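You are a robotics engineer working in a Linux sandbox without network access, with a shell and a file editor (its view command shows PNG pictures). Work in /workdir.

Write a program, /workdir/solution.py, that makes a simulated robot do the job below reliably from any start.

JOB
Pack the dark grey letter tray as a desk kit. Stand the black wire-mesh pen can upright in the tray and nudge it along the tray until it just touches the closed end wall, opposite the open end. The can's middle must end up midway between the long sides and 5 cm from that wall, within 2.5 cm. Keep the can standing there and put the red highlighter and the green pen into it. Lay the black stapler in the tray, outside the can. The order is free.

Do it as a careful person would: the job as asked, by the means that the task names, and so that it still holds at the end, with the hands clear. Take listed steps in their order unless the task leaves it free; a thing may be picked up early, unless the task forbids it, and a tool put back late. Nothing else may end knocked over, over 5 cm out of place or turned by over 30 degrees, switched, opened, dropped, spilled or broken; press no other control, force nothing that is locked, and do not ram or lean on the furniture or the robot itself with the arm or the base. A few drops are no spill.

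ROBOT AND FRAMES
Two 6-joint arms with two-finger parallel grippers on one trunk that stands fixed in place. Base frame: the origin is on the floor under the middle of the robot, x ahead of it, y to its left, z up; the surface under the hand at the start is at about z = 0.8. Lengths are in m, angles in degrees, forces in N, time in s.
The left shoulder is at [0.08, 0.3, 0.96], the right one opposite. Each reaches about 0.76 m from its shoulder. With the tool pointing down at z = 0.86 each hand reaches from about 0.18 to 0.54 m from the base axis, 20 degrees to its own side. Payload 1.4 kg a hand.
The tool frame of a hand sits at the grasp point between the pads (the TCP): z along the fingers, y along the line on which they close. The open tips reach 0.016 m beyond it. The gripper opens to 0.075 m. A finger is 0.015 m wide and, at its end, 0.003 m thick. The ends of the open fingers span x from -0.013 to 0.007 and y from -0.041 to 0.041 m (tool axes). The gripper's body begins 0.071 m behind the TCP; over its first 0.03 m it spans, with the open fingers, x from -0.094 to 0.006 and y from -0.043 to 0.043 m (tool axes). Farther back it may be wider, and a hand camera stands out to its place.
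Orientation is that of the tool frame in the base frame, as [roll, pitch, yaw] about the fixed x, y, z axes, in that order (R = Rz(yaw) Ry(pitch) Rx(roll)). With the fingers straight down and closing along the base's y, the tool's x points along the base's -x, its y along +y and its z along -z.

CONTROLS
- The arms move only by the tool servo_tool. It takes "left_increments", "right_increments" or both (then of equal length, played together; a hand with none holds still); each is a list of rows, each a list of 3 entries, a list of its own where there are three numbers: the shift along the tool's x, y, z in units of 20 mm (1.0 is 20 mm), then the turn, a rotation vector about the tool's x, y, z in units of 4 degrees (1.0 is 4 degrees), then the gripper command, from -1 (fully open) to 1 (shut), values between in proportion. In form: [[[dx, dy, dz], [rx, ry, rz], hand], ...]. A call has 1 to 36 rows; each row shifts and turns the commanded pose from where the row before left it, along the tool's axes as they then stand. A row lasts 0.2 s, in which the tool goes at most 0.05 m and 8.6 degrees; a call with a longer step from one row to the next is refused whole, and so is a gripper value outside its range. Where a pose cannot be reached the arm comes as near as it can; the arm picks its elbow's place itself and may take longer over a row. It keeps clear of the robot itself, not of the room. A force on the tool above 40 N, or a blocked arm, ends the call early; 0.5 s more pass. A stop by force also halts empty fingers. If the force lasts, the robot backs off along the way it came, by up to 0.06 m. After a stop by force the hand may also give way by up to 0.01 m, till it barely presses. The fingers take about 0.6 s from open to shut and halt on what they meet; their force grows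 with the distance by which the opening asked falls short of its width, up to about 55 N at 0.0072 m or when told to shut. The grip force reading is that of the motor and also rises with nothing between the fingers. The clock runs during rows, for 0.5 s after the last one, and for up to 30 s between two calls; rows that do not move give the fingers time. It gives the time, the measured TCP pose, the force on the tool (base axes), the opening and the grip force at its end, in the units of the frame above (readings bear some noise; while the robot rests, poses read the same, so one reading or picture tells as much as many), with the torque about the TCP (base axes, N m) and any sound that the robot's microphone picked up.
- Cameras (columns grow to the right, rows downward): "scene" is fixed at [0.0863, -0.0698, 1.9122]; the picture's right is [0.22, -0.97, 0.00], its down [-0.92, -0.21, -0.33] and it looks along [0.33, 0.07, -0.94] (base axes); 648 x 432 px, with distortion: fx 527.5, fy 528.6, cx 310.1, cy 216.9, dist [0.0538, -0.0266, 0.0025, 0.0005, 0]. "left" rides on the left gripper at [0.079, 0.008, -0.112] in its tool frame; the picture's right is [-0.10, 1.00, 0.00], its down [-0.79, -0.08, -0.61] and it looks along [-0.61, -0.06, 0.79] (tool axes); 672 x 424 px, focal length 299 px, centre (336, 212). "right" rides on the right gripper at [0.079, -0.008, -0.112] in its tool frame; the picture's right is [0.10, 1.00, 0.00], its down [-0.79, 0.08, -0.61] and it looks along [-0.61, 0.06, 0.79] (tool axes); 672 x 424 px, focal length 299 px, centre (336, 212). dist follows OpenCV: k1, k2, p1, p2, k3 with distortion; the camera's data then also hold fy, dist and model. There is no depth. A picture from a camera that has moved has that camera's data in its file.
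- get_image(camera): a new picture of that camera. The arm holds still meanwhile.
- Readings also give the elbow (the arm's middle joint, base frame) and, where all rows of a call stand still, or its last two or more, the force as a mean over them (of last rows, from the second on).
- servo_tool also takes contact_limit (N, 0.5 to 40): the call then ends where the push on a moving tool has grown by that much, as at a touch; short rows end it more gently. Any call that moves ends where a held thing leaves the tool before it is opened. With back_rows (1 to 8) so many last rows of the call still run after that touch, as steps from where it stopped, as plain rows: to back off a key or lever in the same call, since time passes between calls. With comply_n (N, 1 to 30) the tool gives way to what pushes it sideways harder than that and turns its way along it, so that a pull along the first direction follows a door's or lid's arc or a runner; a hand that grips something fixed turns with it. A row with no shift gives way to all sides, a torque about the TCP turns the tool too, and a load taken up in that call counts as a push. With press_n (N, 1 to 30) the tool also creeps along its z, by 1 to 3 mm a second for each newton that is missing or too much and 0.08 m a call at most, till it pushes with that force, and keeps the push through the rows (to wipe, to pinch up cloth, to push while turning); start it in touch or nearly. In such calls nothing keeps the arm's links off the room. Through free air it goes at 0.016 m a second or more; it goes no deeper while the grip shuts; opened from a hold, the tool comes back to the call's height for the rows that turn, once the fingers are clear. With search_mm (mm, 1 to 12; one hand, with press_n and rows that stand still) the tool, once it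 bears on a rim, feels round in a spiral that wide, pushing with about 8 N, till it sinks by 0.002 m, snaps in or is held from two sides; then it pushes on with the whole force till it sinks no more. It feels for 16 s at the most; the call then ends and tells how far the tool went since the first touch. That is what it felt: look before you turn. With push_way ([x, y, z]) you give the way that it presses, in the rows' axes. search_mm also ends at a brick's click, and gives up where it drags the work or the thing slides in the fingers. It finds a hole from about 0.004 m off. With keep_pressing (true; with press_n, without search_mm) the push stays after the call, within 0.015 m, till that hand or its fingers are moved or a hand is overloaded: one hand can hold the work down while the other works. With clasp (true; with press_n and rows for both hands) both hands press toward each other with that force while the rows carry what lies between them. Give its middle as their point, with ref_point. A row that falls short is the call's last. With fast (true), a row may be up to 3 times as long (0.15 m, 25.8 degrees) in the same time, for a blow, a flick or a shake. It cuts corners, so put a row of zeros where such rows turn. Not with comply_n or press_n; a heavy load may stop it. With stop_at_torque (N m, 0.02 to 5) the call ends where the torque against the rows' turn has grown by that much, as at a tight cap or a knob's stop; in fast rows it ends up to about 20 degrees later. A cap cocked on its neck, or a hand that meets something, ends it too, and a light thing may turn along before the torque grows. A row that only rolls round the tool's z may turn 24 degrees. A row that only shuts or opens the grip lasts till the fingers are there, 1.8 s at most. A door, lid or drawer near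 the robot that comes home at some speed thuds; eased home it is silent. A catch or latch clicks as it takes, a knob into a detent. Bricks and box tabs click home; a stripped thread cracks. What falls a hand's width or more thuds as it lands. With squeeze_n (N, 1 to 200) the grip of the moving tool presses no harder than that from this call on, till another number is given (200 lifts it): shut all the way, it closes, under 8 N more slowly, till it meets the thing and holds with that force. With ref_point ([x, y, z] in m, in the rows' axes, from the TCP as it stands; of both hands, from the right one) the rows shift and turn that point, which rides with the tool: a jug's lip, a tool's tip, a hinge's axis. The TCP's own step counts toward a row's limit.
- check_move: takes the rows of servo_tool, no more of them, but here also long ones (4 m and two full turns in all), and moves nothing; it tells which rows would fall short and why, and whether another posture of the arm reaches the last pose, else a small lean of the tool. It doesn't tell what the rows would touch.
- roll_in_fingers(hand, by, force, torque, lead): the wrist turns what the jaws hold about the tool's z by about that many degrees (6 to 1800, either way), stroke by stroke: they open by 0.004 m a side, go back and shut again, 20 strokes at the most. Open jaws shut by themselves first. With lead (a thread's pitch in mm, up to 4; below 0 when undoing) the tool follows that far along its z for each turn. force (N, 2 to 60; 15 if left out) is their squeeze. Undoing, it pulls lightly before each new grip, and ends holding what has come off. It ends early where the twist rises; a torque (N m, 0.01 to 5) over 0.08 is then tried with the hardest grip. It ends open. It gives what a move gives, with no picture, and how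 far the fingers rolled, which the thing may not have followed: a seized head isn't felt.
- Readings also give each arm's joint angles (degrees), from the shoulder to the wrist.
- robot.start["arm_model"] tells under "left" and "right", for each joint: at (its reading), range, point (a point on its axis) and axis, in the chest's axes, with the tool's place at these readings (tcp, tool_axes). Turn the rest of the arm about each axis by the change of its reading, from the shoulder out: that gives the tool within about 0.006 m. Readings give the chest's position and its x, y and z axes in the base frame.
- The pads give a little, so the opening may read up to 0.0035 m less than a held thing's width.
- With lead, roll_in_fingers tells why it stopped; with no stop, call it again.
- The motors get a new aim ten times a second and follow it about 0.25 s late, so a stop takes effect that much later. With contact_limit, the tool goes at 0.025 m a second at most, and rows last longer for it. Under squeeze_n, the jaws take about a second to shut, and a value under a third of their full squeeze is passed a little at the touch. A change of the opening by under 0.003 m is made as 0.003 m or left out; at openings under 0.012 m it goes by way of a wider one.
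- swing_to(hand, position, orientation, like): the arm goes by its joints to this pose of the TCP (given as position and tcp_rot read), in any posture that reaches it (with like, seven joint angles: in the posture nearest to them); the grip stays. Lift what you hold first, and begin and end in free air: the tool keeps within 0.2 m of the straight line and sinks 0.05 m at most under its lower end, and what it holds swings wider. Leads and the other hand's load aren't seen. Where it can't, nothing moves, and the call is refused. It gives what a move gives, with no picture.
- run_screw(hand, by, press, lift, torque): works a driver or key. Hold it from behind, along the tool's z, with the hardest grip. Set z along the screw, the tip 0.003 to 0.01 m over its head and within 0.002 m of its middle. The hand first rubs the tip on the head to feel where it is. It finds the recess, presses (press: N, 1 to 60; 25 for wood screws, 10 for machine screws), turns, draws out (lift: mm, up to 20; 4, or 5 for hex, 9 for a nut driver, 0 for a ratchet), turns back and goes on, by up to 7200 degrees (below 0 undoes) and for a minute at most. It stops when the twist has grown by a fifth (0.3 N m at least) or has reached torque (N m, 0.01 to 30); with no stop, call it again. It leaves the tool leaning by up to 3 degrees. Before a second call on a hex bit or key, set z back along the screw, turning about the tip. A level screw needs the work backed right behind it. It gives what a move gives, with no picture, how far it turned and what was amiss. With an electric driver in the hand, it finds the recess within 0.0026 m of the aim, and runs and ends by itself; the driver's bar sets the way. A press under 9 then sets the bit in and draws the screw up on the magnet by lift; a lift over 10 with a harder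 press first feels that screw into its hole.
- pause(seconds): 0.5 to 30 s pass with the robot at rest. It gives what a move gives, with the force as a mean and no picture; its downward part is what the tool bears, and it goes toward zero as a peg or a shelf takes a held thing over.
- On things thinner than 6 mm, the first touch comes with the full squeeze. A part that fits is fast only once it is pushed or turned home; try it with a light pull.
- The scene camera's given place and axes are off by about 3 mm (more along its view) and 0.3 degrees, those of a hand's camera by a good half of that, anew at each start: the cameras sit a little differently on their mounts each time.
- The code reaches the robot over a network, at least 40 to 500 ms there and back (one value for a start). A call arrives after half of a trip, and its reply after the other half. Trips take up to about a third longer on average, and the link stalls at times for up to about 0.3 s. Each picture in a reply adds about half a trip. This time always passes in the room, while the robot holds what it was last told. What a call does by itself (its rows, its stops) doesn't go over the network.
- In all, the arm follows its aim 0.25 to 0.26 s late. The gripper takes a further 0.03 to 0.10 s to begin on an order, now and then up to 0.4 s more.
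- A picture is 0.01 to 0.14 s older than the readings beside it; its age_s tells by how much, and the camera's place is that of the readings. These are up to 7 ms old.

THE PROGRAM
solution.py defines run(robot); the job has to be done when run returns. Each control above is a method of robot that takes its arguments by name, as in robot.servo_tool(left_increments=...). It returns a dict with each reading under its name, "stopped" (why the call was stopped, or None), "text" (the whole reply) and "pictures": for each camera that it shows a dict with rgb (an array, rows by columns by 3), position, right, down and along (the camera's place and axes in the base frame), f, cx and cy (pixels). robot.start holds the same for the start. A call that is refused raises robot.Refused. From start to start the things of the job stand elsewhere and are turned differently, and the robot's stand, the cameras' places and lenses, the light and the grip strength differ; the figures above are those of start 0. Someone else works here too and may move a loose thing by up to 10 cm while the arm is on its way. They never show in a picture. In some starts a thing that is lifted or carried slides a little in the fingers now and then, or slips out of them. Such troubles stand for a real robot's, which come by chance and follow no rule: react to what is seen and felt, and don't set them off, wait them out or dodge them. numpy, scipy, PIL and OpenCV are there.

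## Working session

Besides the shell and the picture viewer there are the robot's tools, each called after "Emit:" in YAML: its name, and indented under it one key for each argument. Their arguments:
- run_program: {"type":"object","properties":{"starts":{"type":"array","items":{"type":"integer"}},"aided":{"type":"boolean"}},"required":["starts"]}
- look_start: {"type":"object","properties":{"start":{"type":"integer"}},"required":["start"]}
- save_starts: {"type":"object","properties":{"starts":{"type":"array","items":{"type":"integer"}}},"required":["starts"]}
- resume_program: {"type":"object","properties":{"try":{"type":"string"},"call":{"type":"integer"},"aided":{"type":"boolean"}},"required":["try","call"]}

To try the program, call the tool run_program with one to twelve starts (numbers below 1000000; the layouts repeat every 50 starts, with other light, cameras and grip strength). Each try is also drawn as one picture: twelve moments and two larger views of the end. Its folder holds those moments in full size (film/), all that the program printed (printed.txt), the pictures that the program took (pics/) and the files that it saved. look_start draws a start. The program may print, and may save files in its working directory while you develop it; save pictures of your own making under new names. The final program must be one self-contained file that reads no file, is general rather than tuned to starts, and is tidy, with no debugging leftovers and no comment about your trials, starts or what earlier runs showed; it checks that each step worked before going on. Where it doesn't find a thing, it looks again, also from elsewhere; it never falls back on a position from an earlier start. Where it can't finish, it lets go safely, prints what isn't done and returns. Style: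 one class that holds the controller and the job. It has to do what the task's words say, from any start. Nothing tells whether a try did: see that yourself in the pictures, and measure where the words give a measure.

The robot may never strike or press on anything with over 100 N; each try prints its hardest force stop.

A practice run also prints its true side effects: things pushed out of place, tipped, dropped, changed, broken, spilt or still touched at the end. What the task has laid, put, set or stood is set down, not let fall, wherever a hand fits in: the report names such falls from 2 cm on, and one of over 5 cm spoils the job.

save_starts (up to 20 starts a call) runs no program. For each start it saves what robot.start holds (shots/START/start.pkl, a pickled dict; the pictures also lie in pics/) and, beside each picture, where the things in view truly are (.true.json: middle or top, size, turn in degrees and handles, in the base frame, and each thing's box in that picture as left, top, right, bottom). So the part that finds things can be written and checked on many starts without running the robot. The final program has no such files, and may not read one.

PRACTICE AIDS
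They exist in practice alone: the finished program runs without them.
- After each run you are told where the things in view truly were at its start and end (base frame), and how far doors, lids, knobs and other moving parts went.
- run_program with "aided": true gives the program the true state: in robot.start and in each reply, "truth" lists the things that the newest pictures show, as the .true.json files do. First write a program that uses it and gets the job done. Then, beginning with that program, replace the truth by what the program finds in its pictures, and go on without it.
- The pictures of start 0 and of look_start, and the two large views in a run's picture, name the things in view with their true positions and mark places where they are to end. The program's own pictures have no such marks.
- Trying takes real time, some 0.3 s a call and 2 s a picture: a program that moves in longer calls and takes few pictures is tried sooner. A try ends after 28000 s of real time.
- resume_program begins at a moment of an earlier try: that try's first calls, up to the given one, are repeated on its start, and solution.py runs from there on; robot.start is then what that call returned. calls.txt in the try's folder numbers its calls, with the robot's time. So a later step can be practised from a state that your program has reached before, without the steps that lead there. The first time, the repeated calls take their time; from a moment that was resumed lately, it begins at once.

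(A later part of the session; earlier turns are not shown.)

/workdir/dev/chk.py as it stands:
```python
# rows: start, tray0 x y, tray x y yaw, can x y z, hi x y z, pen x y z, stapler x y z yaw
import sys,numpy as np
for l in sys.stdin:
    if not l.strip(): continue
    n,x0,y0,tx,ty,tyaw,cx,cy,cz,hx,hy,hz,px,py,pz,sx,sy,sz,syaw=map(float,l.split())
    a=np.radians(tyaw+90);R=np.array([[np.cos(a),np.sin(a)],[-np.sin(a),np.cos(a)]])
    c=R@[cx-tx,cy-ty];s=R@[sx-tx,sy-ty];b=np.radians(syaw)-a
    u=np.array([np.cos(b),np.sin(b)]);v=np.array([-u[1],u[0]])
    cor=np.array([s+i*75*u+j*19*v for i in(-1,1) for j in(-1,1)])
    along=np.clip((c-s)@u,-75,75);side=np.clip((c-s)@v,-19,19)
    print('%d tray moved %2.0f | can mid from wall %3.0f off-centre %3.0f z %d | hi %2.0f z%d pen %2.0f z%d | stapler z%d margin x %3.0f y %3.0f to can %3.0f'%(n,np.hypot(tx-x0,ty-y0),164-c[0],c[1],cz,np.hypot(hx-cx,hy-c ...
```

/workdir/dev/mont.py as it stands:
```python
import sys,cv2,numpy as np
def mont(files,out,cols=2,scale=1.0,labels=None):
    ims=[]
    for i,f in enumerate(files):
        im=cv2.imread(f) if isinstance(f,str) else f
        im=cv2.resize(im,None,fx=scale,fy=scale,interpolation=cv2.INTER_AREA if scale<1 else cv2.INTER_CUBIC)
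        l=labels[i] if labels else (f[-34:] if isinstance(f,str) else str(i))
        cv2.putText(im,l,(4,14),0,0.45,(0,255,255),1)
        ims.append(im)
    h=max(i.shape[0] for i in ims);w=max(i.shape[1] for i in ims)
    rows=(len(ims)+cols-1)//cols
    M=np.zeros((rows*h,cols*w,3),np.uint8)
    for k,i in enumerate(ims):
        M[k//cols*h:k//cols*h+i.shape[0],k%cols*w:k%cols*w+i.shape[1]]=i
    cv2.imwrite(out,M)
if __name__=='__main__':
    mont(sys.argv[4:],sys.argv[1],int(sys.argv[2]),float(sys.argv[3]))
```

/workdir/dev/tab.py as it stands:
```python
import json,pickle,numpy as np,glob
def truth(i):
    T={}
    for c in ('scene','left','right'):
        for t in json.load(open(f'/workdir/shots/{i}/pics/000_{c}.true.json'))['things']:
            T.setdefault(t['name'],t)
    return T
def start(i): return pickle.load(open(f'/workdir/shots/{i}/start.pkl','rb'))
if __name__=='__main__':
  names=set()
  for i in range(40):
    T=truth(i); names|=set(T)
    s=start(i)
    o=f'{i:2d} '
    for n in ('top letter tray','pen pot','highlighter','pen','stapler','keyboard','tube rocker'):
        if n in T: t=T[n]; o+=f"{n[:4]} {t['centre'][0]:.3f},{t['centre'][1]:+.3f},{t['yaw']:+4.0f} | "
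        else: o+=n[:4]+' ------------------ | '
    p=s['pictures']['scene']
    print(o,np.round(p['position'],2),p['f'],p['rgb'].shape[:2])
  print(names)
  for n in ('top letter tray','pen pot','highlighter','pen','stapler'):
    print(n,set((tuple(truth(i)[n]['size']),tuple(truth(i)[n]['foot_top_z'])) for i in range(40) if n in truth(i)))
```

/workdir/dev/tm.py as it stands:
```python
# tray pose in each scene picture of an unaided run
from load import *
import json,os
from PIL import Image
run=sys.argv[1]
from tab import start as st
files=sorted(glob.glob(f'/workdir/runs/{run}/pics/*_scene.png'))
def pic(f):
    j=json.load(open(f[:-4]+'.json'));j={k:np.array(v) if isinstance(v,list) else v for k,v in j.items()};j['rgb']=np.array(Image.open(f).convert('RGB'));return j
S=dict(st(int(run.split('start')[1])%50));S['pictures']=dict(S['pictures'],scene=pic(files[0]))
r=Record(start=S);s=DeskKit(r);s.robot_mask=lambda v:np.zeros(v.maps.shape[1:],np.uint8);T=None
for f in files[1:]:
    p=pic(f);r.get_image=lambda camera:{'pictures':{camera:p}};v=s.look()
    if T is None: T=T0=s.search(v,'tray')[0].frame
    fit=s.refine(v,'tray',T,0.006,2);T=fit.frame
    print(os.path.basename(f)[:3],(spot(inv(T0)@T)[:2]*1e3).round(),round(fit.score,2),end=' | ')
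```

```bash
cd /workdir && export OMP_NUM_THREADS=1 OPENBLAS_NUM_THREADS=1; cmp solution.py solution_032.py && echo same; python3 dev/chk.py <<'E'
40 680 370 690 370 179 692 246 853 706 240 869 711 257 875 707 367 820 -166
41 637 63 637 63 48 544 152 853 565 146 869 539 160 867 632 39 820 -18
42 641 157 642 156 -169 666 34 853 661 36 863 654 15 875 617 228 820 -23
43 644 203 644 203 22 598 320 853 589 327 866 594 312 867 625 183 820 141
44 639 76 639 76 -178 643 -49 853 637 -47 864 652 -43 868 639 182 820 -177
45 613 -9 617 -8 -83 739 3 853 733 -4 863 735 17 869 567 -21 820 26
46 696 27 697 26 167 672 -95 853 668 -89 863 682 -87 867 714 115 820 169
47 733 279 734 279 98 613 260 853 610 253 864 606 273 868 764 307 820 -8
48 609 70 609 69 179 613 -56 853 628 -52 869 597 -69 874 615 161 820 163
49 630 359 630 359 180 636 235 853 651 250 869 660 235 876 632 351 820 -166
E
sed -i 's/%50));S/%50%40));S/' dev/tm.py; cd dev; for s in 033_start41 033_start43 033_start49 033_start40 032_start300 032_start309; do echo; echo $s; python3 tm.py $s | tr '|' '\n' | awk 'NF' | cut -c1-16 | uniq -f1 | tr '\n' '|'; done; cd ..; python3 dev/mont.py dev/o.png 3 0.75 $(for s in 40 41 42 43 44 45 46 47 48 49; do ls runs/033_start$s/pics/*.png | tail -1; done)
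```

```text
same
40 tray moved 10 | can mid from wall  40 off-centre   4 z 853 | hi 15 z869 pen 22 z875 | stapler z820 margin x 124 y  23 to can  55
41 tray moved  0 | can mid from wall  35 off-centre  -4 z 853 | hi 22 z869 pen  9 z867 | stapler z820 margin x  75 y  48 to can  35
42 tray moved  1 | can mid from wall  40 off-centre   0 z 853 | hi  5 z863 pen 22 z875 | stapler z820 margin x  31 y  34 to can 108
43 tray moved  0 | can mid from wall  38 off-centre  -1 z 853 | hi 11 z866 pen  9 z867 | stapler z820 margin x  78 y  39 to can  37
44 tray moved  0 | can mid from wall  39 off-centre  -0 z 853 | hi  6 z864 pen 11 z868 | stapler z820 margin x  38 y  38 to can 172
45 tray moved  4 | can mid from wall  42 off-centre  -4 z 853 | hi  9 z863 pen 15 z869 | stapler z820 margin x  36 y  68 to can  57
46 tray moved  1 | can mid from wall  40 off-centre   3 z 853 | hi  7 z863 pen 13 z867 | stapler z820 margin x  52 y  38 to can 155
47 tray moved  1 | can mid from wall  42 off-centre   2 z 853 | hi  8 z864 pen 15 z868 | stapler z820 margin x  53 y  55 to can  44
48 tray moved  1 | can mid from wall  39 off-centre   6 z 853 | hi 16 z869 pen 21 z874 | stapler z820 margin x  33 y  36 to can 149
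49 tray moved  0 | can mid from wall  40 off-centre   6 z 853 | hi 21 z869 pen 24 z876 | stapler z820 margin x 119 y  38 to can  55

033_start41
007 [-0. -0.] 0.| 008 [-0. -0.] 0| 052 [ 0. -0.] 0| 065 [-0. -0.] 0| 095 [ 0. -0.] 0| 152 [ 4. -1.] 0| 190 [ 4. -0.] 0| 208 [ 4. -1.] 0| 244 [ 4. -0.] 0| 256 [ 4. -1.] 0| 270 [ 4. -0.] 0| 280 [ 4. -1.] 0|
033_start43
007 [0. 0.] 0.61| 008 [-0. -0.] 0| 027 [0. 0.] 0.6| 035 [-0.  1.] 0| 049 [-0. -0.] 0| 057 [ 0. -0.] 0| 073 [-0.  2.] 0| 086 [ 0. -0.] 0| 093 [0. 1.] 0.5| 108 [ 2. -1.] 0| 120 [-0. -0.] 0| 131 [ 1. -1.] 0| 145 [ 1. -0.] 0| 171 [ 3. -1.] 0| 182 [ 1. -0.] 0| 245 [ 2. -0.] 0| 255 [ 1. -0.] 0|
033_start49
007 [ 1. -0.] 0.| 008 [0. 0.] 0.4| 053 [ 0. -0.] 0| 066 [0. 0.] 0.4| 079 [-11.   1.]| 094 [0. 0.] 0.4| 120 [-5. -4.] 0| 131 [1. 1.] 0.4| 147 [0. 1.] 0.4| 172 [1. 0.] 0.4| 197 [0. 1.] 0.4| 207 [1. 1.] 0.4|
033_start40
007 [-0. -0.] 0.| 008 [-0.  0.] 0| 028 [-0. -0.] 0| 036 [ 0. -0.] 0| 051 [-0. -1.] 0| 059 [ 0. -0.] 0| 088 [-0.  1.] 0| 100 [-1.  4.] 0| 115 [-0.  0.] 0| 126 [0. 0.] 0.5| 140 [ 1. -3.] 0| 151 [-0. 10.] 0| 162 [-1. 11.] 0| 176 [-1. 10.] 0| 189 [-0. 10.] 0| 200 [-0.  9.] 0| 214 [-1.  9.] 0| 224 [-1. 10.] 0| 235 [-0. 10.] 0| 248 [-1. 10.] 0|
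032_start300
007 [ 0. -0.] 0.| 008 [-0.  0.] 0| 029 [0. 0.] 0.7| 054 [-2.  0.] 0| 067 [ 0. -0.] 0| 075 [-2.  0.] 0| 091 [1. 0.] 0.6| 104 [ 0. -0.] 0| 117 [-0.  0.] 0| 133 [1. 0.] 0.7| 145 [ 0. -0.] 0| 159 [1. 0.] 0.6| 170 [1. 0.] 0.7| 195 [1. 0.] 0.6| 207 [1. 0.] 0.7| 233 [ 1. -0.] 0| 243 [1. 0.] 0.7|
032_start309
007 [ 0. -0.] 0.| 008 [ 0. -0.] 0| 035 [-0. -0.] 0| 040 [ 0. -0.] 0| 071 [-0. -0.] 0| 091 [0. 0.] 0.7| 105 [ 0. -0.] 0| 120 [0. 0.] 0.7| 146 [-0.  0.] 0| 157 [0. 1.] 0.7| 184 [1. 1.] 0.7| 196 [0. 1.] 0.7| 260 [2. 1.] 0.6| 271 [0. 1.] 0.7|
```

View /workdir/dev/o.png

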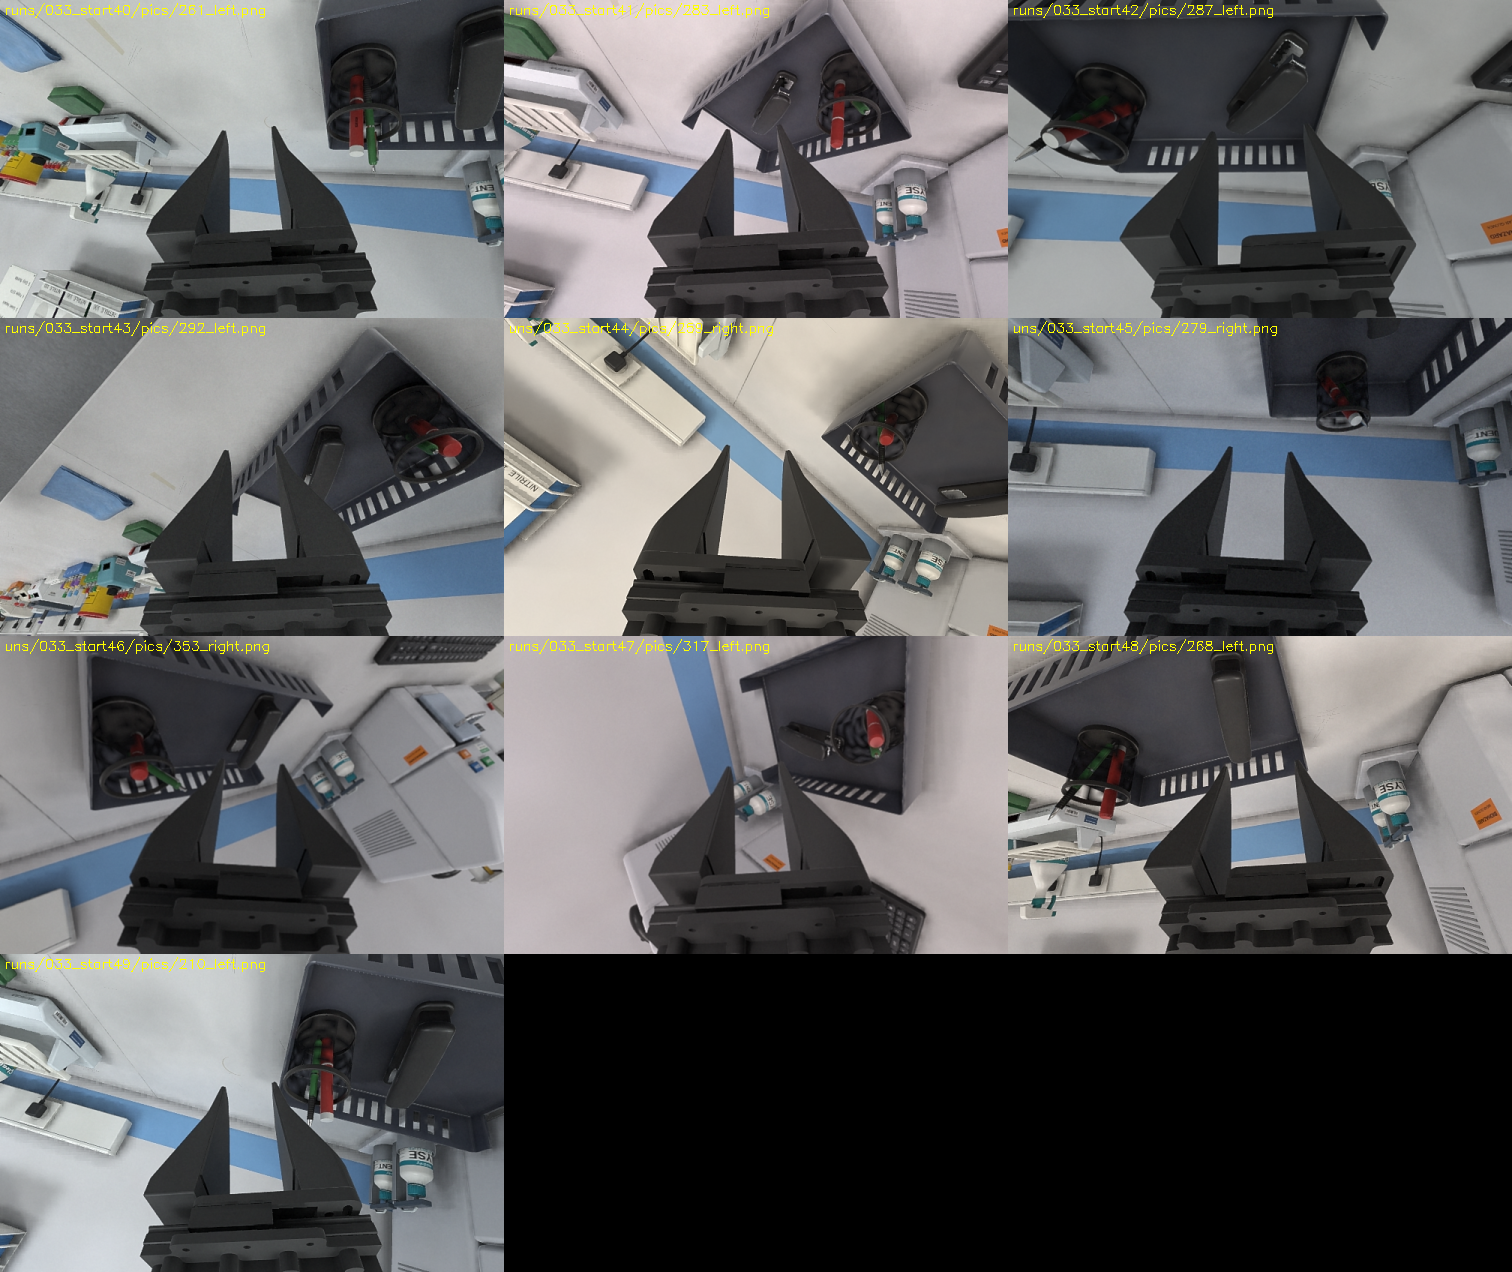

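View /workdir/runs/033_start46/film.png

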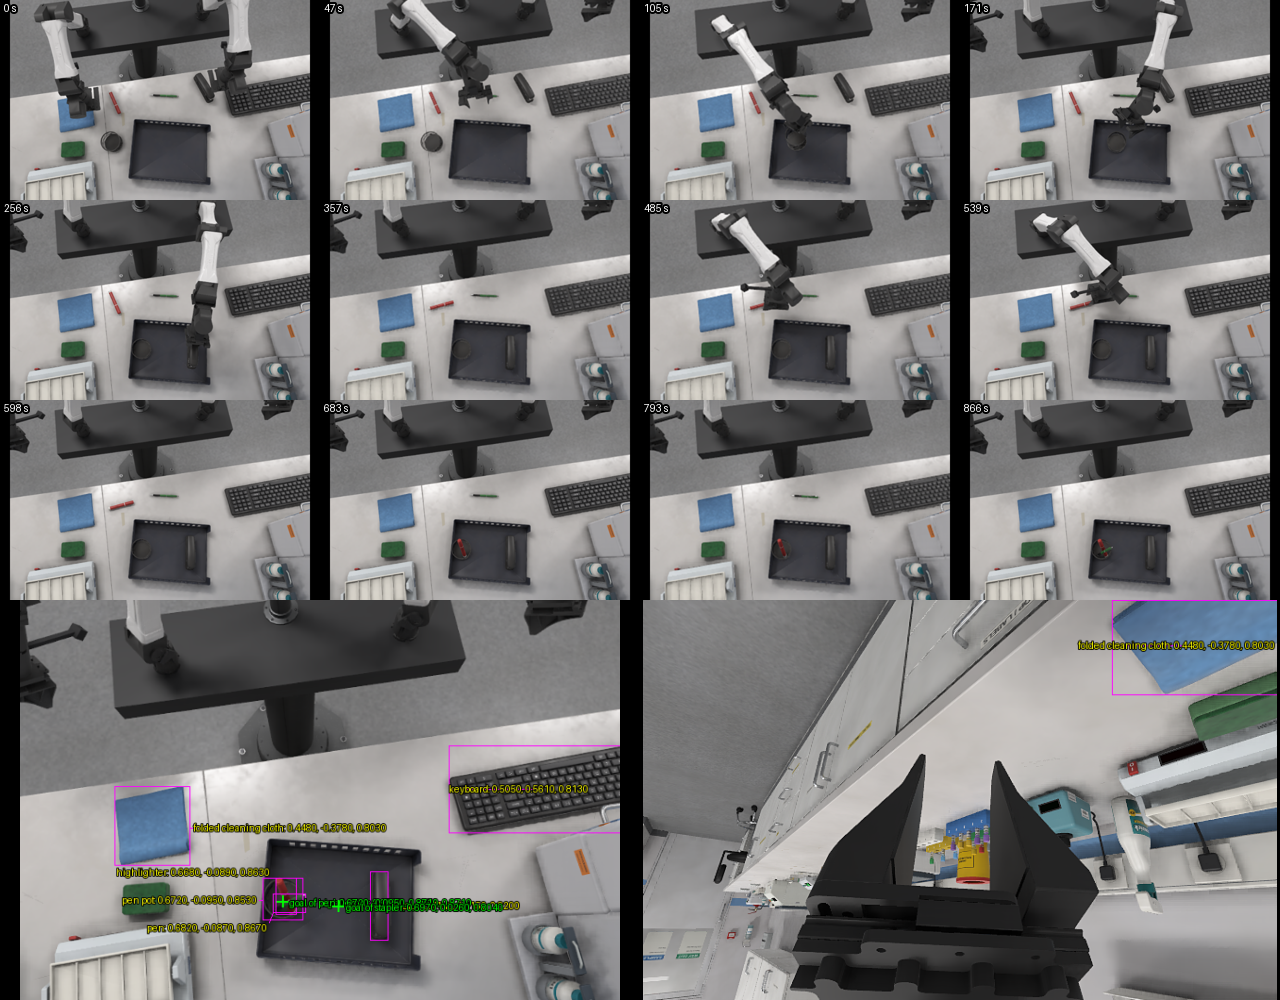

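```bash
cd /workdir && cmp solution.py solution_032.py && wc -l src/*.py solution.py && cat src/d_job.py
```

```text
   158 src/a_head.py
   332 src/b_motion.py
   492 src/c_vision.py
   463 src/d_job.py
   154 src/e_tail.py
  1599 solution.py
  3198 total
    # ------------------------------------------------------------------ grasps and places

    @staticmethod
    def grasps(key):
        """The tool poses of a hold in the thing's frame, and what each costs."""
        name, tip = HOLDS[key].thing, DOWN @ pose(z=-FINGERTIP)
        if key == 'can':
            tilt, side = grid(np.arange(0, 73, 4.), [-1, 1])
            depth = np.interp(tilt, [0, 25, 45, 65, 72], [0.022, 0.025, 0.025, 0.018, 0.014])
            ahead = np.interp(tilt, [0, 25, 45, 65, 72], [-0.01, 0, 0.013, 0.024, 0.027])
            cost = ((tilt - 25) / 35) ** 2
            return pose(ahead, side * 0.037, CAN_HEIGHT - depth, pitch=-tilt) @ tip, cost
        if key == 'far can':
            tilt, height = grid(np.arange(48, 77, 4.), [0.045, 0.06, 0.075, 0.088])
            return pose(-0.016, 0, height, pitch=-tilt) @ tip, 4 + (height / 0.08) ** 2 + ((tilt - 76) / 30) ** 2
        if key == 'fallen can':
            heading, lean = grid([0, 180], np.arange(-20, 51, 10.))
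            height = CAN_RADIUS + 0.014 + 0.006 * np.abs(np.sin(np.radians(lean)))
            return inv(LYING) @ pose(x=-0.006, yaw=heading) @ pose(z=height, pitch=-lean) @ tip, 3.5 + (lean / 30) ** 2
        length, width, _ = SIZES[name]
        if name == 'stapler':
            heading, along, lean = grid([0, 180], [-0.04, -0.026, -0.012, 0, 0.015, 0.03],
                                        [-20, -10, 0, 10, 20, 30, 38, 44, 49, 53, 57])
            height = np.interp(lean, [30, 53], [0.026, 0.034])
            cost = ((along - 0.004) / 0.03) ** 2 + (lean / 55) ** 2
            return pose(yaw=heading) @ pose(along, 0, height, pitch=-lean) @ tip, cost
        end = length / 2 - (0.023 if name == 'pen' else 0.018)
        alongs, sideways = ([end, 0], 14) if key == name else (np.linspace(-end, end, 7), 28)
        heading, along, lean, aside = grid([0, 180], alongs, [-24, -16, -8, 0, 12, 24, 36, 46],
                                           np.arange(-sideways, sideways + 1, 7))
        sine = np.abs(np.sin(np.radians([aside, lean])))
        depth = width / 2 - (width / 2 + 0.003) * sine[0] - 0.005 * sine[1]
        cost = (aside / (500 * width + 6)) ** 2 * (1 if key == name else 0.5) + (lean / 50) ** 2 + (key != name)
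        return pose(z=width / 2, yaw=heading, roll=aside) @ pose(along, 0, -depth, pitch=-lean) @ tip, cost

    def rate_stands(self, arm, hold, frames, grasps, held):
        """Cost [grasp, frame] of taking or setting down a thing at the frames, the tool poses and the ways out."""
        name, level = hold.thing, upright(frames @ inv(hold.rest))
        tools = frames @ pose(yaw=hold.spins)[:, None, None] @ grasps[:, None]
        ways = hold.lift * np.where(level[:, None], [0, 0, 1], 0.6 * frames[:, :3, 2] + [0, 0, 0.2])
        ways = -hold.lift * tools[..., :3, 2] if hold.flank else np.broadcast_to(ways, spot(tools).shape)
        cost = 0 if upright(hold.rest) else (np.reshape(hold.spins, (-1, 1, 1)) / 26) ** 2
        width, touch = hold.release if held else hold.opening, ('table', 'floor', 'gear', name)
        cost = cost + self.rate(arm, tools, width, touch, name if held else None, grasps[:, None], ways)
        if not level.all():
            cost += self.rate(arm, tools, width, (name,)) / 4 + self.rate(arm, shift(ways) @ tools, width, (name,)) / 4
        best = (cost.argmin(0), *np.indices(cost.shape[1:]))
        return cost[best], tools[best], ways[best]

    def free_side(self, arm):
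        """Where in the can a pen goes: away from the other pen or, if it is the first, away from the hand."""
        can, sides = spot(self.things['can']), circle(0.011, 0, 24)
        pens = (apply(self.things[name], self.balls(name)[0]) for name in PENS if name in self.done)
        taken = next(pens, arm.root[None])
        return sides[norm((can + sides[:, None] - taken)[..., :2], axis=-1).min(1).argmax()]

    def rate_insertions(self, arm, name, grasps, count):
        """Cost [grasp, try] of holding a pen in the can with its tip on the bottom, the tool poses and the ways out.

        The tip passes the rim close to the middle, a little on the hand's side, as a pen droops away from the hand.
        """
        length, width, _ = SIZES[name]
        can = spot(self.things['can'])
        heading = bearing(can - arm.root)
        ends = apply(inv(grasps), [[-length / 2, 0, width / 2], [length / 2, 0, width / 2]])
        tip = ends[np.arange(len(ends)), ends[..., 0].argmax(1)]
        down = (2 * tip - ends.sum(1)) / length
        hanging = pose(pitch=-np.degrees(np.arctan2(down[:, 0], down[:, 2]))) @ DOWN @ shift(-(tip - 0.045 * down))
        turn, pitch, roll = np.random.default_rng(1).normal(0, [20, 10, 6], (count, 3)).T
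        frames = pose(*(can + self.free_side(arm) + [0, 0, CAN_FLOOR + 0.049]), heading + turn, pitch, roll)
        ways = spot(pose(*can, heading) @ pose(-0.004, 0, CAN_HEIGHT)) - spot(frames @ pose(z=-0.045))
        ways = np.broadcast_to(0.115 * ways / norm(ways, axis=1, keepdims=True), (len(grasps), count, 3))
        tools = frames @ hanging[:, None]
        cost = self.rate(arm, tools, HOLDS[name].release, ('pens', 'floor', 'table'), way=ways)
        return cost + (pitch ** 2 + roll ** 2) / 18 ** 2, tools, ways

    def rate_can_goals(self, arm, grasps):
        """Rates standing the can in the tray; it may lean a little at first, as it settles by itself."""
        places, costs = self.can_stands
        index, lean = grid(np.arange(len(places)), [0, -4, 4, -8, -12])
        middles = apply(self.things['tray'], places)[index]
        height = CAN_RADIUS * np.abs(np.sin(np.radians(lean)))
        frames = shift(middles) @ pose(z=height, yaw=bearing(middles - arm.root), pitch=lean)
        cost, tools, ways = self.rate_stands(arm, HOLDS['can'], frames, grasps, True)
        return cost + costs[index] + (lean / 7) ** 2, tools, ways

    def rate_stapler_goals(self, arm, grasps, count):
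        """Rates laying the stapler in the tray, narrowing in on the best spots, which the arm keeps for next time.

        A spot is x, y and turn in the tray, a lean, and a little height that the stapler has left to settle by itself.
        Room at its ends counts most, as the hand camera sees least how far along it is held.
        """
        centres, radius = self.balls('stapler')
        high = np.array([0.13, 0.085, 180, 12, 0.01])
        spots = np.vstack([arm.spots, self.random.uniform(-high, high, (12 * count, 5)) * [1, 1, 1, 0.5, 1]])
        rounds = []
        for spread in (0.3, 0.15, 0.08, 0.04, 0):
            x, y, yaw, lean, hover = spots.T
            height = np.maximum(hover, 0) + SIZES['stapler'][0] / 2 * np.abs(np.sin(np.radians(lean)))
            frames = self.things['tray'] @ pose(x, y, TRAY_FLOOR + height, yaw, lean)
            settled = self.things['tray'] @ pose(x, y, TRAY_FLOOR, yaw)
            gap, room = [self.distance(apply(settled, points), ('table', 'floor', 'stapler')).min(1) - radius
                         for points in (centres, centres * [1.25, 1, 1])]
            free = self.in_tray(apply(settled, centres)).all(1) & (gap > 0.008) & (height < 0.018)
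            keep = np.flatnonzero(free)[:count + len(arm.spots)]
            cost, tools, ways = self.rate_stands(arm, HOLDS['stapler'], frames[keep], grasps, True)
            cost += (1.5 * np.maximum(1 - room / 0.035, 0) ** 2 + (height / 0.009) ** 2)[keep]
            rounds.append((cost, tools, ways, spots[None, keep]))
            cost, tools, ways, (spots,) = [np.concatenate(part, 1) for part in zip(*rounds)]
            best = spots[np.argsort(cost.min(0))[:8]]
            rated, spots = spots, self.random.normal(np.tile(best, (count, 1)), spread * high * [1, 1, 0.5, 3, 4])
        arm.spots = rated[np.unique(cost.argmin(1)[cost.min(1) < UNFIT])]
        return cost, tools, ways

    def rate_goals(self, arm, name, grasps):
        """Cost [grasp, try] of bringing a thing to where the job wants it, the tool poses and the ways out."""
        count = 40 if len(grasps) > 1 else 300
        if name in PENS:
            return self.rate_insertions(arm, name, grasps, count)
        return self.rate_can_goals(arm, grasps) if name == 'can' else self.rate_stapler_goals(arm, grasps, 2 * count)

    def free_stands(self, hold, count):
        """Frames on bare table, among the job's things, where a thing can wait for a new grasp."""
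        x, y, yaw = self.random.uniform([self.front, -0.25, 0], [0.62, 0.3, 360], (40 * count, 3)).T
        frames = pose(x, y, TABLE, yaw) @ hold.rest
        centres, radius = self.balls(hold.thing)
        points = apply(frames, centres)
        gap = self.distance(points, ('table', hold.thing)).min(1) - radius
        good = (gap > 0.03) & (points[..., 0].min(1) > self.front) & (self.from_clutter(points).min(1) > radius + 0.03)
        good &= frames[:, 0, 2] < 0.3
        reach = np.max([norm((spot(frames) - arm.root)[:, :2], axis=1) for arm in self.arms], 0)
        order = np.argsort(reach + self.random.uniform(0, 0.12, len(reach)))
        return frames[order[good[order]][:count]]

    def plan(self, name, direct=True):
        """The arm and the hold to take a thing, the grasps with their further costs, and a place to wait if needed."""
        place, (grasps, own) = self.things[name][None], self.grasps(name)
        if name == 'can':
            self.can_stands = self.rate_can_stands()
        goals = [own + self.rate_goals(arm, name, grasps)[0].min(1, initial=np.inf) for arm in self.arms]
        plans = [Record(cost=np.inf)]

        def offer(arm, hold, grasps, further, stands=None):
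            cost = (self.rate_stands(arm, hold, place, grasps, False)[0] + further).min(0)
            plans.append(Record(cost=cost.min(), arm=arm, hold=hold, grasps=grasps, further=further[:, cost.argmin()],
                                stands=stands if stands is None else stands[[cost.argmin()]]))

        if direct:
            for arm, goal in zip(self.arms, goals):
                offer(arm, HOLDS[name], grasps, goal[:, None])
        others = [key for key, hold in HOLDS.items() if hold.thing == name and upright(hold.rest) == upright(place[0])]
        for key, enough in zip([name] + [key for key in others if key != name], (3, 4.5)):
            hold, stands = HOLDS[key], self.free_stands(HOLDS[key], 30 if name == 'can' else 250)
            if len(stands) and min(plan.cost for plan in plans) > enough:
                second = np.min([goal[:, None] + self.rate_stands(arm, HOLDS[name], stands, grasps, False)[0]
                                 for arm, goal in zip(self.arms, goals)], (0, 1))
                firsts, costs = self.grasps(key)
                for arm in self.arms:
                    best = np.argsort(costs + self.rate_stands(arm, hold, place, firsts, False)[0][:, 0])[:80]
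                    rates = self.rate_stands(arm, hold, stands, firsts[best], False)[0]
                    offer(arm, hold, firsts[best], costs[best, None] + rates + second + 1.5, stands)
        return min(plans, key=lambda plan: plan.cost)

    # ------------------------------------------------------------------ steps

    def doubted(self, name):
        """Whether a hand has missed a thing at the place where it is believed to be."""
        return any(name == other and norm(spot(self.things[name]) - place) < 0.012 for other, place in self.doubts)

    def confirm(self, arm, view, name):
        """Raises if a hand's view shows that a thing has gone. A place that has been doubted and checked is trusted."""
        fit = view.fits.get(name)
        if fit and fit.seen > 0.25 and fit.score < 0.15 and not self.doubted(name):
            arm.doubt = arm.doubt + np.diag(OFFSET_SPREAD ** 2) / 4
            self.doubts.append((name, spot(self.things[name])))
            raise RuntimeError('the %s hand does not see the %s where it was' % (arm.name, name))

    def approach(self, arm, name, tool, way):
        """Goes to the free end of the way to a tool pose at a thing, making sure that nothing has been moved.

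        Returns a function that gives the run of poses down to the thing, wherever that is then believed to be.
        """
        tie = inv(self.things[name]) @ tool

        def run():
            return self.way_out(arm, self.things[name] @ tie, way)[::-1]

        self.confirm(arm, self.show(arm, name, self.inverse(arm, run()[0])), name)
        self.travel(arm, self.inverse(arm, run()[0]))
        view = self.look()
        for other, frame in self.resting().items():
            fit, before = self.refine(view, other, frame, 0.004, 2), self.fits.get(other)
            if before and before.score > LOOKS[other].found and fit.seen > 0.6 and fit.score < 0.5 * before.score:
                raise RuntimeError('the %s is no longer where it was' % other)
        return run

    def short_of(self, arm, poses):
        """How far the hand stands short of the last of some poses, along the way that they take or in height."""
        way, miss = spot(np.array([poses[0], self.forward(arm, self.measure(arm))])) - spot(poses[-1])
        return max(miss @ way / norm(way), miss[2])

    def land(self, arm, poses, press):
        """Follows the last part of a run to `press` beyond its end. Returns how far the hand ends short of the end."""
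        way = spot(poses[-1]) - spot(poses[-2])
        self.slide(arm, poses[10:14], 0.008)
        self.slide(arm, shift(np.linspace(0, press * way / norm(way), 3)) @ poses[13:], 0.006, press > 0)
        return self.short_of(arm, poses[12:])

    def descend(self, arm, name, run, press):
        """Follows a run down, sighting the thing on the way, and lands. Returns how far the hand ends short."""
        for leg, pace, limit in ((slice(0, 7), 0.012, 0.015), (slice(6, 11), 0.008, 0.025)):
            self.slide(arm, run()[leg], pace)
            if name:
                if self.short_of(arm, run()[leg]) > limit:
                    raise RuntimeError('the %s hand met something on its way down' % arm.name)
                self.confirm(arm, self.sight(arm, name), name)
        return self.land(arm, run(), press)

    def pinch(self, arm, name, run):
        """Comes down on a lying pen till the fingertips feel the table, and shuts them. Returns the opening."""
        short, poses = self.descend(arm, name, run, 0.006), run()
        if 0.005 < short < 0.022:
            # The table came early, so the pen lies nearer to the hand camera than it looked.
            line = poses[-1, :3, :3] @ HAND_CAMERA
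            poses = shift(line * short / line[2]) @ poses
            self.slide(arm, poses[:9:-1])
            short = self.land(arm, poses, 0.006)
        if short > 0.014:
            raise RuntimeError('the fingers met something on the way to the ' + name)
        opening = self.jaws(arm, 0, squeeze_n=HOLDS[name].squeeze)
        for lift in (0.001, 0.004):
            # A fingertip that has caught on an edge comes free when it no longer presses down.
            if opening > HOLDS[name].span[1]:
                eased = pose(z=short + lift) @ poses[-1]
                self.slide(arm, np.array([self.forward(arm, arm.angles), eased]), 0.004, True)
                opening = self.jaws(arm, 0)
        return opening

    def pick(self, name, plan):
        """Shuts the fingers on a thing."""
        arm, hold = plan.arm, plan.hold
        cost, tools, ways = self.rate_stands(arm, hold, self.things[name][None], plan.grasps, False)
        best = np.argmin(cost[:, 0] + plan.further)
        self.jaws(arm, hold.opening)
        run = self.approach(arm, name, tools[best, 0], ways[best, 0])
        if name in PENS:
            opening = self.pinch(arm, name, run)
        elif self.descend(arm, name, run, 0.01 * hold.flank) < 0.014:
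            opening = self.jaws(arm, 0, squeeze_n=hold.squeeze)
        else:
            raise RuntimeError('the fingers met something on the way to the ' + name)
        if not hold.span[0] < opening < hold.span[1]:
            self.jaws(arm, hold.opening)
            raise RuntimeError('the fingers missed the ' + name)
        grasp = plan.grasps[best]
        arm.load = Record(name=name, hold=hold, grasp=grasp, planned=grasp, origin=self.things[name])

    def draw_near(self, arm):
        """Slides a can that the fingertips barely reach toward the arm, for a better hold. Returns whether it did."""
        load, tool = arm.load, self.forward(arm, arm.angles)
        if load.name != 'can' or not upright(load.origin) or norm((spot(load.origin) - arm.root)[:2]) < SURE_REACH:
            return False
        length, turn = grid([0.1, 0.08, 0.06, 0.04], [0, -20, 20, -40, 40])
        share = np.linspace(0, 1, 12)[:, None]
        heights = np.interp(share, [0, 0.2, 0.8, 1], [0, 0.012, 0.012, 0.003])
        runs = shift(spot(pose(yaw=bearing(arm.root - spot(tool)) + turn) @ pose(share * length, 0, heights))) @ tool
        gaps = self.clearance(arm, self.inverse(arm, runs), touch=('table', 'floor', 'gear'))
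        free = gaps.min(0) > min(gaps[0, 0], 0.02) - 0.003
        if free.any():
            self.slide(arm, runs[:, free.argmax()], 0.008)
            self.release(arm, [0, 0, load.hold.lift])
        return free.any()

    def unload(self, arm):
        """Notes that the load has left the fingers where it is now."""
        load, arm.load = arm.load, None
        frame = self.forward(arm, self.measure(arm)) @ inv(load.grasp)
        middle = apply(frame, self.balls(load.name)[0]).mean(0)
        height = TABLE + TRAY_FLOOR * self.in_tray(middle[None])[0]
        heading = bearing(frame[:3, :3] @ load.hold.rest[0, :3])
        self.things[load.name] = pose(*middle[:2], height, heading) @ load.hold.rest

    def choose_place(self, arm, stands, limit=1.5 * UNFIT):
        """The tool pose that sets the load down at its goal, or on the best of the stands, and the way out from it."""
        name, grasp = arm.load.name, arm.load.grasp[None]
        if stands is None:
            cost, tools, ways = self.rate_goals(arm, name, grasp)
        else:
            cost, tools, ways = self.rate_stands(arm, arm.load.hold, stands, grasp, True)
        if cost.min(initial=np.inf) > limit:
            raise RuntimeError('found no way to set the %s down' % name)
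        best = np.argmin(cost[0] + norm(self.inverse(arm, tools[0]) - arm.angles, axis=1) / 200)
        return tools[0, best], ways[0, best]

    def put(self, arm, stands):
        """Sets the load down at its goal, or on one of the stands, choosing anew if it has slid in the fingers."""
        anchor = 'can' if stands is None and arm.load.name in PENS else 'tray'
        for _ in range(3):
            tool, way = self.choose_place(arm, stands)
            run = self.approach(arm, anchor, tool, way)
            if self.sight_load(arm) < 0.008:
                break
        self.descend(arm, anchor, run, 0.004 if anchor == 'can' else 0.006)
        self.release(arm, way)

    def set_down(self, arm, stands):
        """Sets the load straight down on one of the stands, without relying on the hand camera."""
        tool, way = self.choose_place(arm, stands, 5 * UNFIT)
        run = self.way_out(arm, tool, way)[::-1]
        self.travel(arm, self.inverse(arm, run[0]))
        self.descend(arm, None, lambda: run, 0.008)
        self.release(arm, way)

    def set_aside(self, arm):
        """Puts the load back where and as it was taken, or on bare table."""
        self.rise(arm)
        arm.load.grasp = arm.load.planned
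        view = self.look()
        for name, frame in self.resting().items():
            if name == 'tray' or not self.in_tray(spot(frame)):
                self.locate(view, name)
        self.set_down(arm, np.concatenate([[arm.load.origin], self.free_stands(arm.load.hold, 100)]))

    def release(self, arm, way):
        """Opens the fingers and draws them off the load."""
        opening = arm.load.hold.release
        self.unload(arm)
        self.jaws(arm, opening)
        self.withdraw(arm, way)

    def move(self, name):
        """Carries a thing to its goal, or to a place from where that can be done."""
        plan = self.plan(name)
        if plan.cost > UNFIT and name in PENS and 'stapler' in self.done and self.in_tray(spot(self.things[name])):
            # The stapler makes room for a pen that has fallen into the tray, and is laid back last.
            clearing = self.plan('stapler', direct=False)
            if clearing.cost < plan.cost:
                name, plan = 'stapler', clearing
                self.steps.sort(key=lambda step: step == 'stapler')
        if plan.cost > 1.5 * UNFIT:
            raise RuntimeError('found no way to move the ' + name)
        if name == 'can':
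            self.unseen_gap = 0
        self.pick(name, plan)
        if self.draw_near(plan.arm):
            return
        self.withdraw(plan.arm, [0, 0, plan.hold.lift])
        self.sight_load(plan.arm)
        if plan.hold.flank:
            self.set_down(plan.arm, plan.stands)
        else:
            self.put(plan.arm, plan.stands)
        if plan.stands is None:
            self.done.add(name)

    @staticmethod
    def contacts(points, lateral, top):
        """Where along x the middle of a can at y = `lateral` stands when each point meets it; -1 if it never does."""
        ahead, aside, up = np.moveaxis(points, -1, 0)
        chord = CAN_RADIUS ** 2 - (aside - lateral) ** 2
        return np.where((chord > 0) & (up < top), ahead + np.sqrt(np.abs(chord)), -1)

    def rate_pushers(self, arm, frame, length, settings):
        """Costs and poses of hands behind the can, in a frame under the can with x along the push.

        Each row of `settings` holds tilt, swing, roll, opening and height of the tips. A good hand meets
        the can at two places, which keeps it on course even if the height is a little off, and meets it squarely.
        """
        tilt, swing, roll, width, height = settings.T
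        heading = bearing(spot(frame) - arm.root) - bearing(frame[:3, 0]) - swing / 3
        tools = pose(0, 0, height, heading, -tilt, swing) @ DOWN @ pose(z=-FINGERTIP, yaw=roll)
        cost = np.full(len(tools), np.inf)
        near = np.flatnonzero(self.leeway(arm, frame @ pose(x=-0.035) @ tools) > -8)
        fingers = apply(tools[near], self.finger_points(width[near], 20)).astype(np.float32)
        laterals = np.arange(-0.032, 0.033, 0.002, np.float32)
        curves = np.array([[self.contacts(fingers, lateral, CAN_HEIGHT + error).max(1) for lateral in laterals]
                           for error in (-0.004, 0.004)])
        guides = (np.minimum(curves[:, :-8], curves[:, 8:]) - curves[:, 4:-4]).min(0)
        best, each = guides.argmax(0) + 4, np.arange(len(near))
        guide, lateral, (short, tall) = guides.max(0), laterals[best], curves[:, best, each]
        level = fingers[each, self.contacts(fingers, lateral[:, None], CAN_HEIGHT).argmax(1), 2]
        ramp = (tall - short) / 0.008
        good = (guide > 0.0005) & (guide < 0.008) & (ramp < 2.2) & (np.abs(short) < 0.1)
        tools[near] = pose(-(short + tall) / 2, -lateral) @ tools[near]
        near = near[good]
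        cost[near] = (0.6 * ramp ** 2 + (level / 0.09) ** 2 + 1.5 * np.maximum(1 - guide / 0.003, 0) ** 2)[good]
        cost[near] += self.rate(arm, frame @ pose(x=-RUN_UP) @ tools[near], width[near], ('can', 'pens', 'table')) / 2
        cost[near] += self.rate(arm, frame @ pose(x=length) @ tools[near], width[near], ('can', 'pens', 'table'))
        return cost, tools

    def push_end(self, aside):
        return spot(self.things['tray'] @ pose(CAN_AT_WALL + OVERSHOOT, aside, TRAY_FLOOR))

    def plan_push(self, start, aside=0):
        """The best hand to push a can from `start` to the closed end, `aside` of its middle, with pose and opening."""
        end = self.push_end(aside)
        frame, length = pose(*start[:2], end[2], bearing(end - start)), norm((end - start)[:2])
        low, high = np.array([[0, -55, -112, 0.025, 0.03], [85, 55, 112, 0.06, CAN_HEIGHT - 0.008]])
        believed, self.things['can'] = self.things['can'], frame
        options = []
        for arm in self.arms:
            settings = self.random.uniform(low, high, (4000, 5))
            for spread in (0.1, 0.05, 0.025, 0):
                cost, tools = self.rate_pushers(arm, frame, length, settings)
                best = np.argsort(cost)[:12]
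                options.append(Record(cost=cost[best[0]] + (aside / 0.008) ** 2, arm=arm, tool=frame @ tools[best[0]],
                                      width=settings[best[0], 3], way=frame[:3, 0], aside=aside))
                settings = self.random.normal(np.tile(settings[best], (30, 1)), spread * (high - low)).clip(low, high)
        self.things['can'] = believed
        return min(options, key=lambda option: option.cost)

    def rate_can_stands(self):
        """Places in the tray from which the can may be nudged home, and the cost of each nudge."""
        places, costs = [], []
        for slant, length in ((0, 0.068), (0, 0.05), (30, 0.068), (-30, 0.068), (52, 0.072), (-52, 0.072)):
            places.append(spot(pose(CAN_AT_WALL, 0, TRAY_FLOOR, slant) @ pose(-length)))
            push = self.plan_push(apply(self.things['tray'], places[-1])[0])
            costs.append(min(push.cost, UNFIT) + (slant / 35) ** 2 + 0.5 * (length < 0.06))
        return np.array(places), np.array(costs) - min(costs)

    def shortfall(self, push):
        """How far the hand, as it truly stands, leaves the can short of the end of a push."""
        tool = inv(pose(*self.push_end(push.aside), bearing(push.way))) @ self.forward(push.arm, self.measure(push.arm))
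        return -self.contacts(apply(tool, self.finger_points(push.width, 20)), 0, CAN_HEIGHT).max()

    def can_is_home(self):
        """Whether the can stands midway between the long sides and at the closed end, as far as the view tells."""
        x, y, _ = spot(inv(self.things['tray']) @ self.things['can'])
        return x > CAN_AT_WALL - self.unseen_gap and abs(y) < 0.014 + self.unseen_gap / 3

    def nudge(self):
        """Pushes the standing can along the tray until it meets the closed end, or stands it anew for that."""
        start = spot(self.things['can'])
        x, y, _ = spot(inv(self.things['tray']) @ self.things['can'])
        asides = np.r_[0, -0.008, 0.008, y + (CAN_AT_WALL + OVERSHOOT - x) * np.array([-1.4, -0.6, 0, 0.6, 1.4])]
        push = min((self.plan_push(start, aside) for aside in asides if abs(aside) < 0.016), key=lambda push: push.cost)
        self.unseen_gap = min(self.unseen_gap + TOUCH, 5 * TOUCH)
        if push.cost > 4 and self.can_is_home():
            self.done.add('nudge')
        elif push.cost < UNFIT:
            self.push_can(push, start)
            self.done.add('nudge')
        else:
            self.move('can')

    def push_can(self, push, start):
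        """Lowers the fingers behind the can, slides it home and draws off."""
        arm, lift = push.arm, [0, 0, TABLE + CAN_HEIGHT + 0.06 - spot(push.tool)[2]]
        self.jaws(arm, push.width)
        run = self.approach(arm, 'can', shift(-RUN_UP * push.way) @ push.tool, lift)
        if self.descend(arm, 'can', run, 0) > 0.014:
            raise RuntimeError('the fingers met something beside the can')
        way = max((self.push_end(push.aside) - [start, spot(self.things['can'])]) * [1, 1, 0], key=norm)
        poses = shift(np.linspace(0, way + RUN_UP * push.way, 16)) @ run()[-1]
        self.slide(arm, poses[:4], 0.005)
        self.slide(arm, poses[3:12], 0.005)
        self.slide(arm, poses[11:], 0.003, True)
        short = self.shortfall(push) - OVERSHOOT
        if 0.001 < short < 0.015:
            self.slide(arm, shift(np.linspace(0, (short + 0.002) * push.way, 4)) @ poses[-1], 0.003, True)
        self.things['can'] = self.things['tray'] @ pose(CAN_AT_WALL, push.aside, TRAY_FLOOR)
        self.withdraw(arm, -0.012 * push.way)
        self.withdraw(arm, lift)
```

```bash
cd /workdir && ls; ls -d */ | head -50; ls tries 2>/dev/null | tail -30
```

```text
dev
pics
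runs
shots
solution.py
solution_027.py
solution_032.py
src
src_mid
src_v1
src_v2
src_v3
src_v4
src_v5
src_v6
src_v7
src_v8
src_v9
start0
v
dev/
pics/
runs/
shots/
src/
src_mid/
src_v1/
src_v2/
src_v3/
src_v4/
src_v5/
src_v6/
src_v7/
src_v8/
src_v9/
start0/
v/
```

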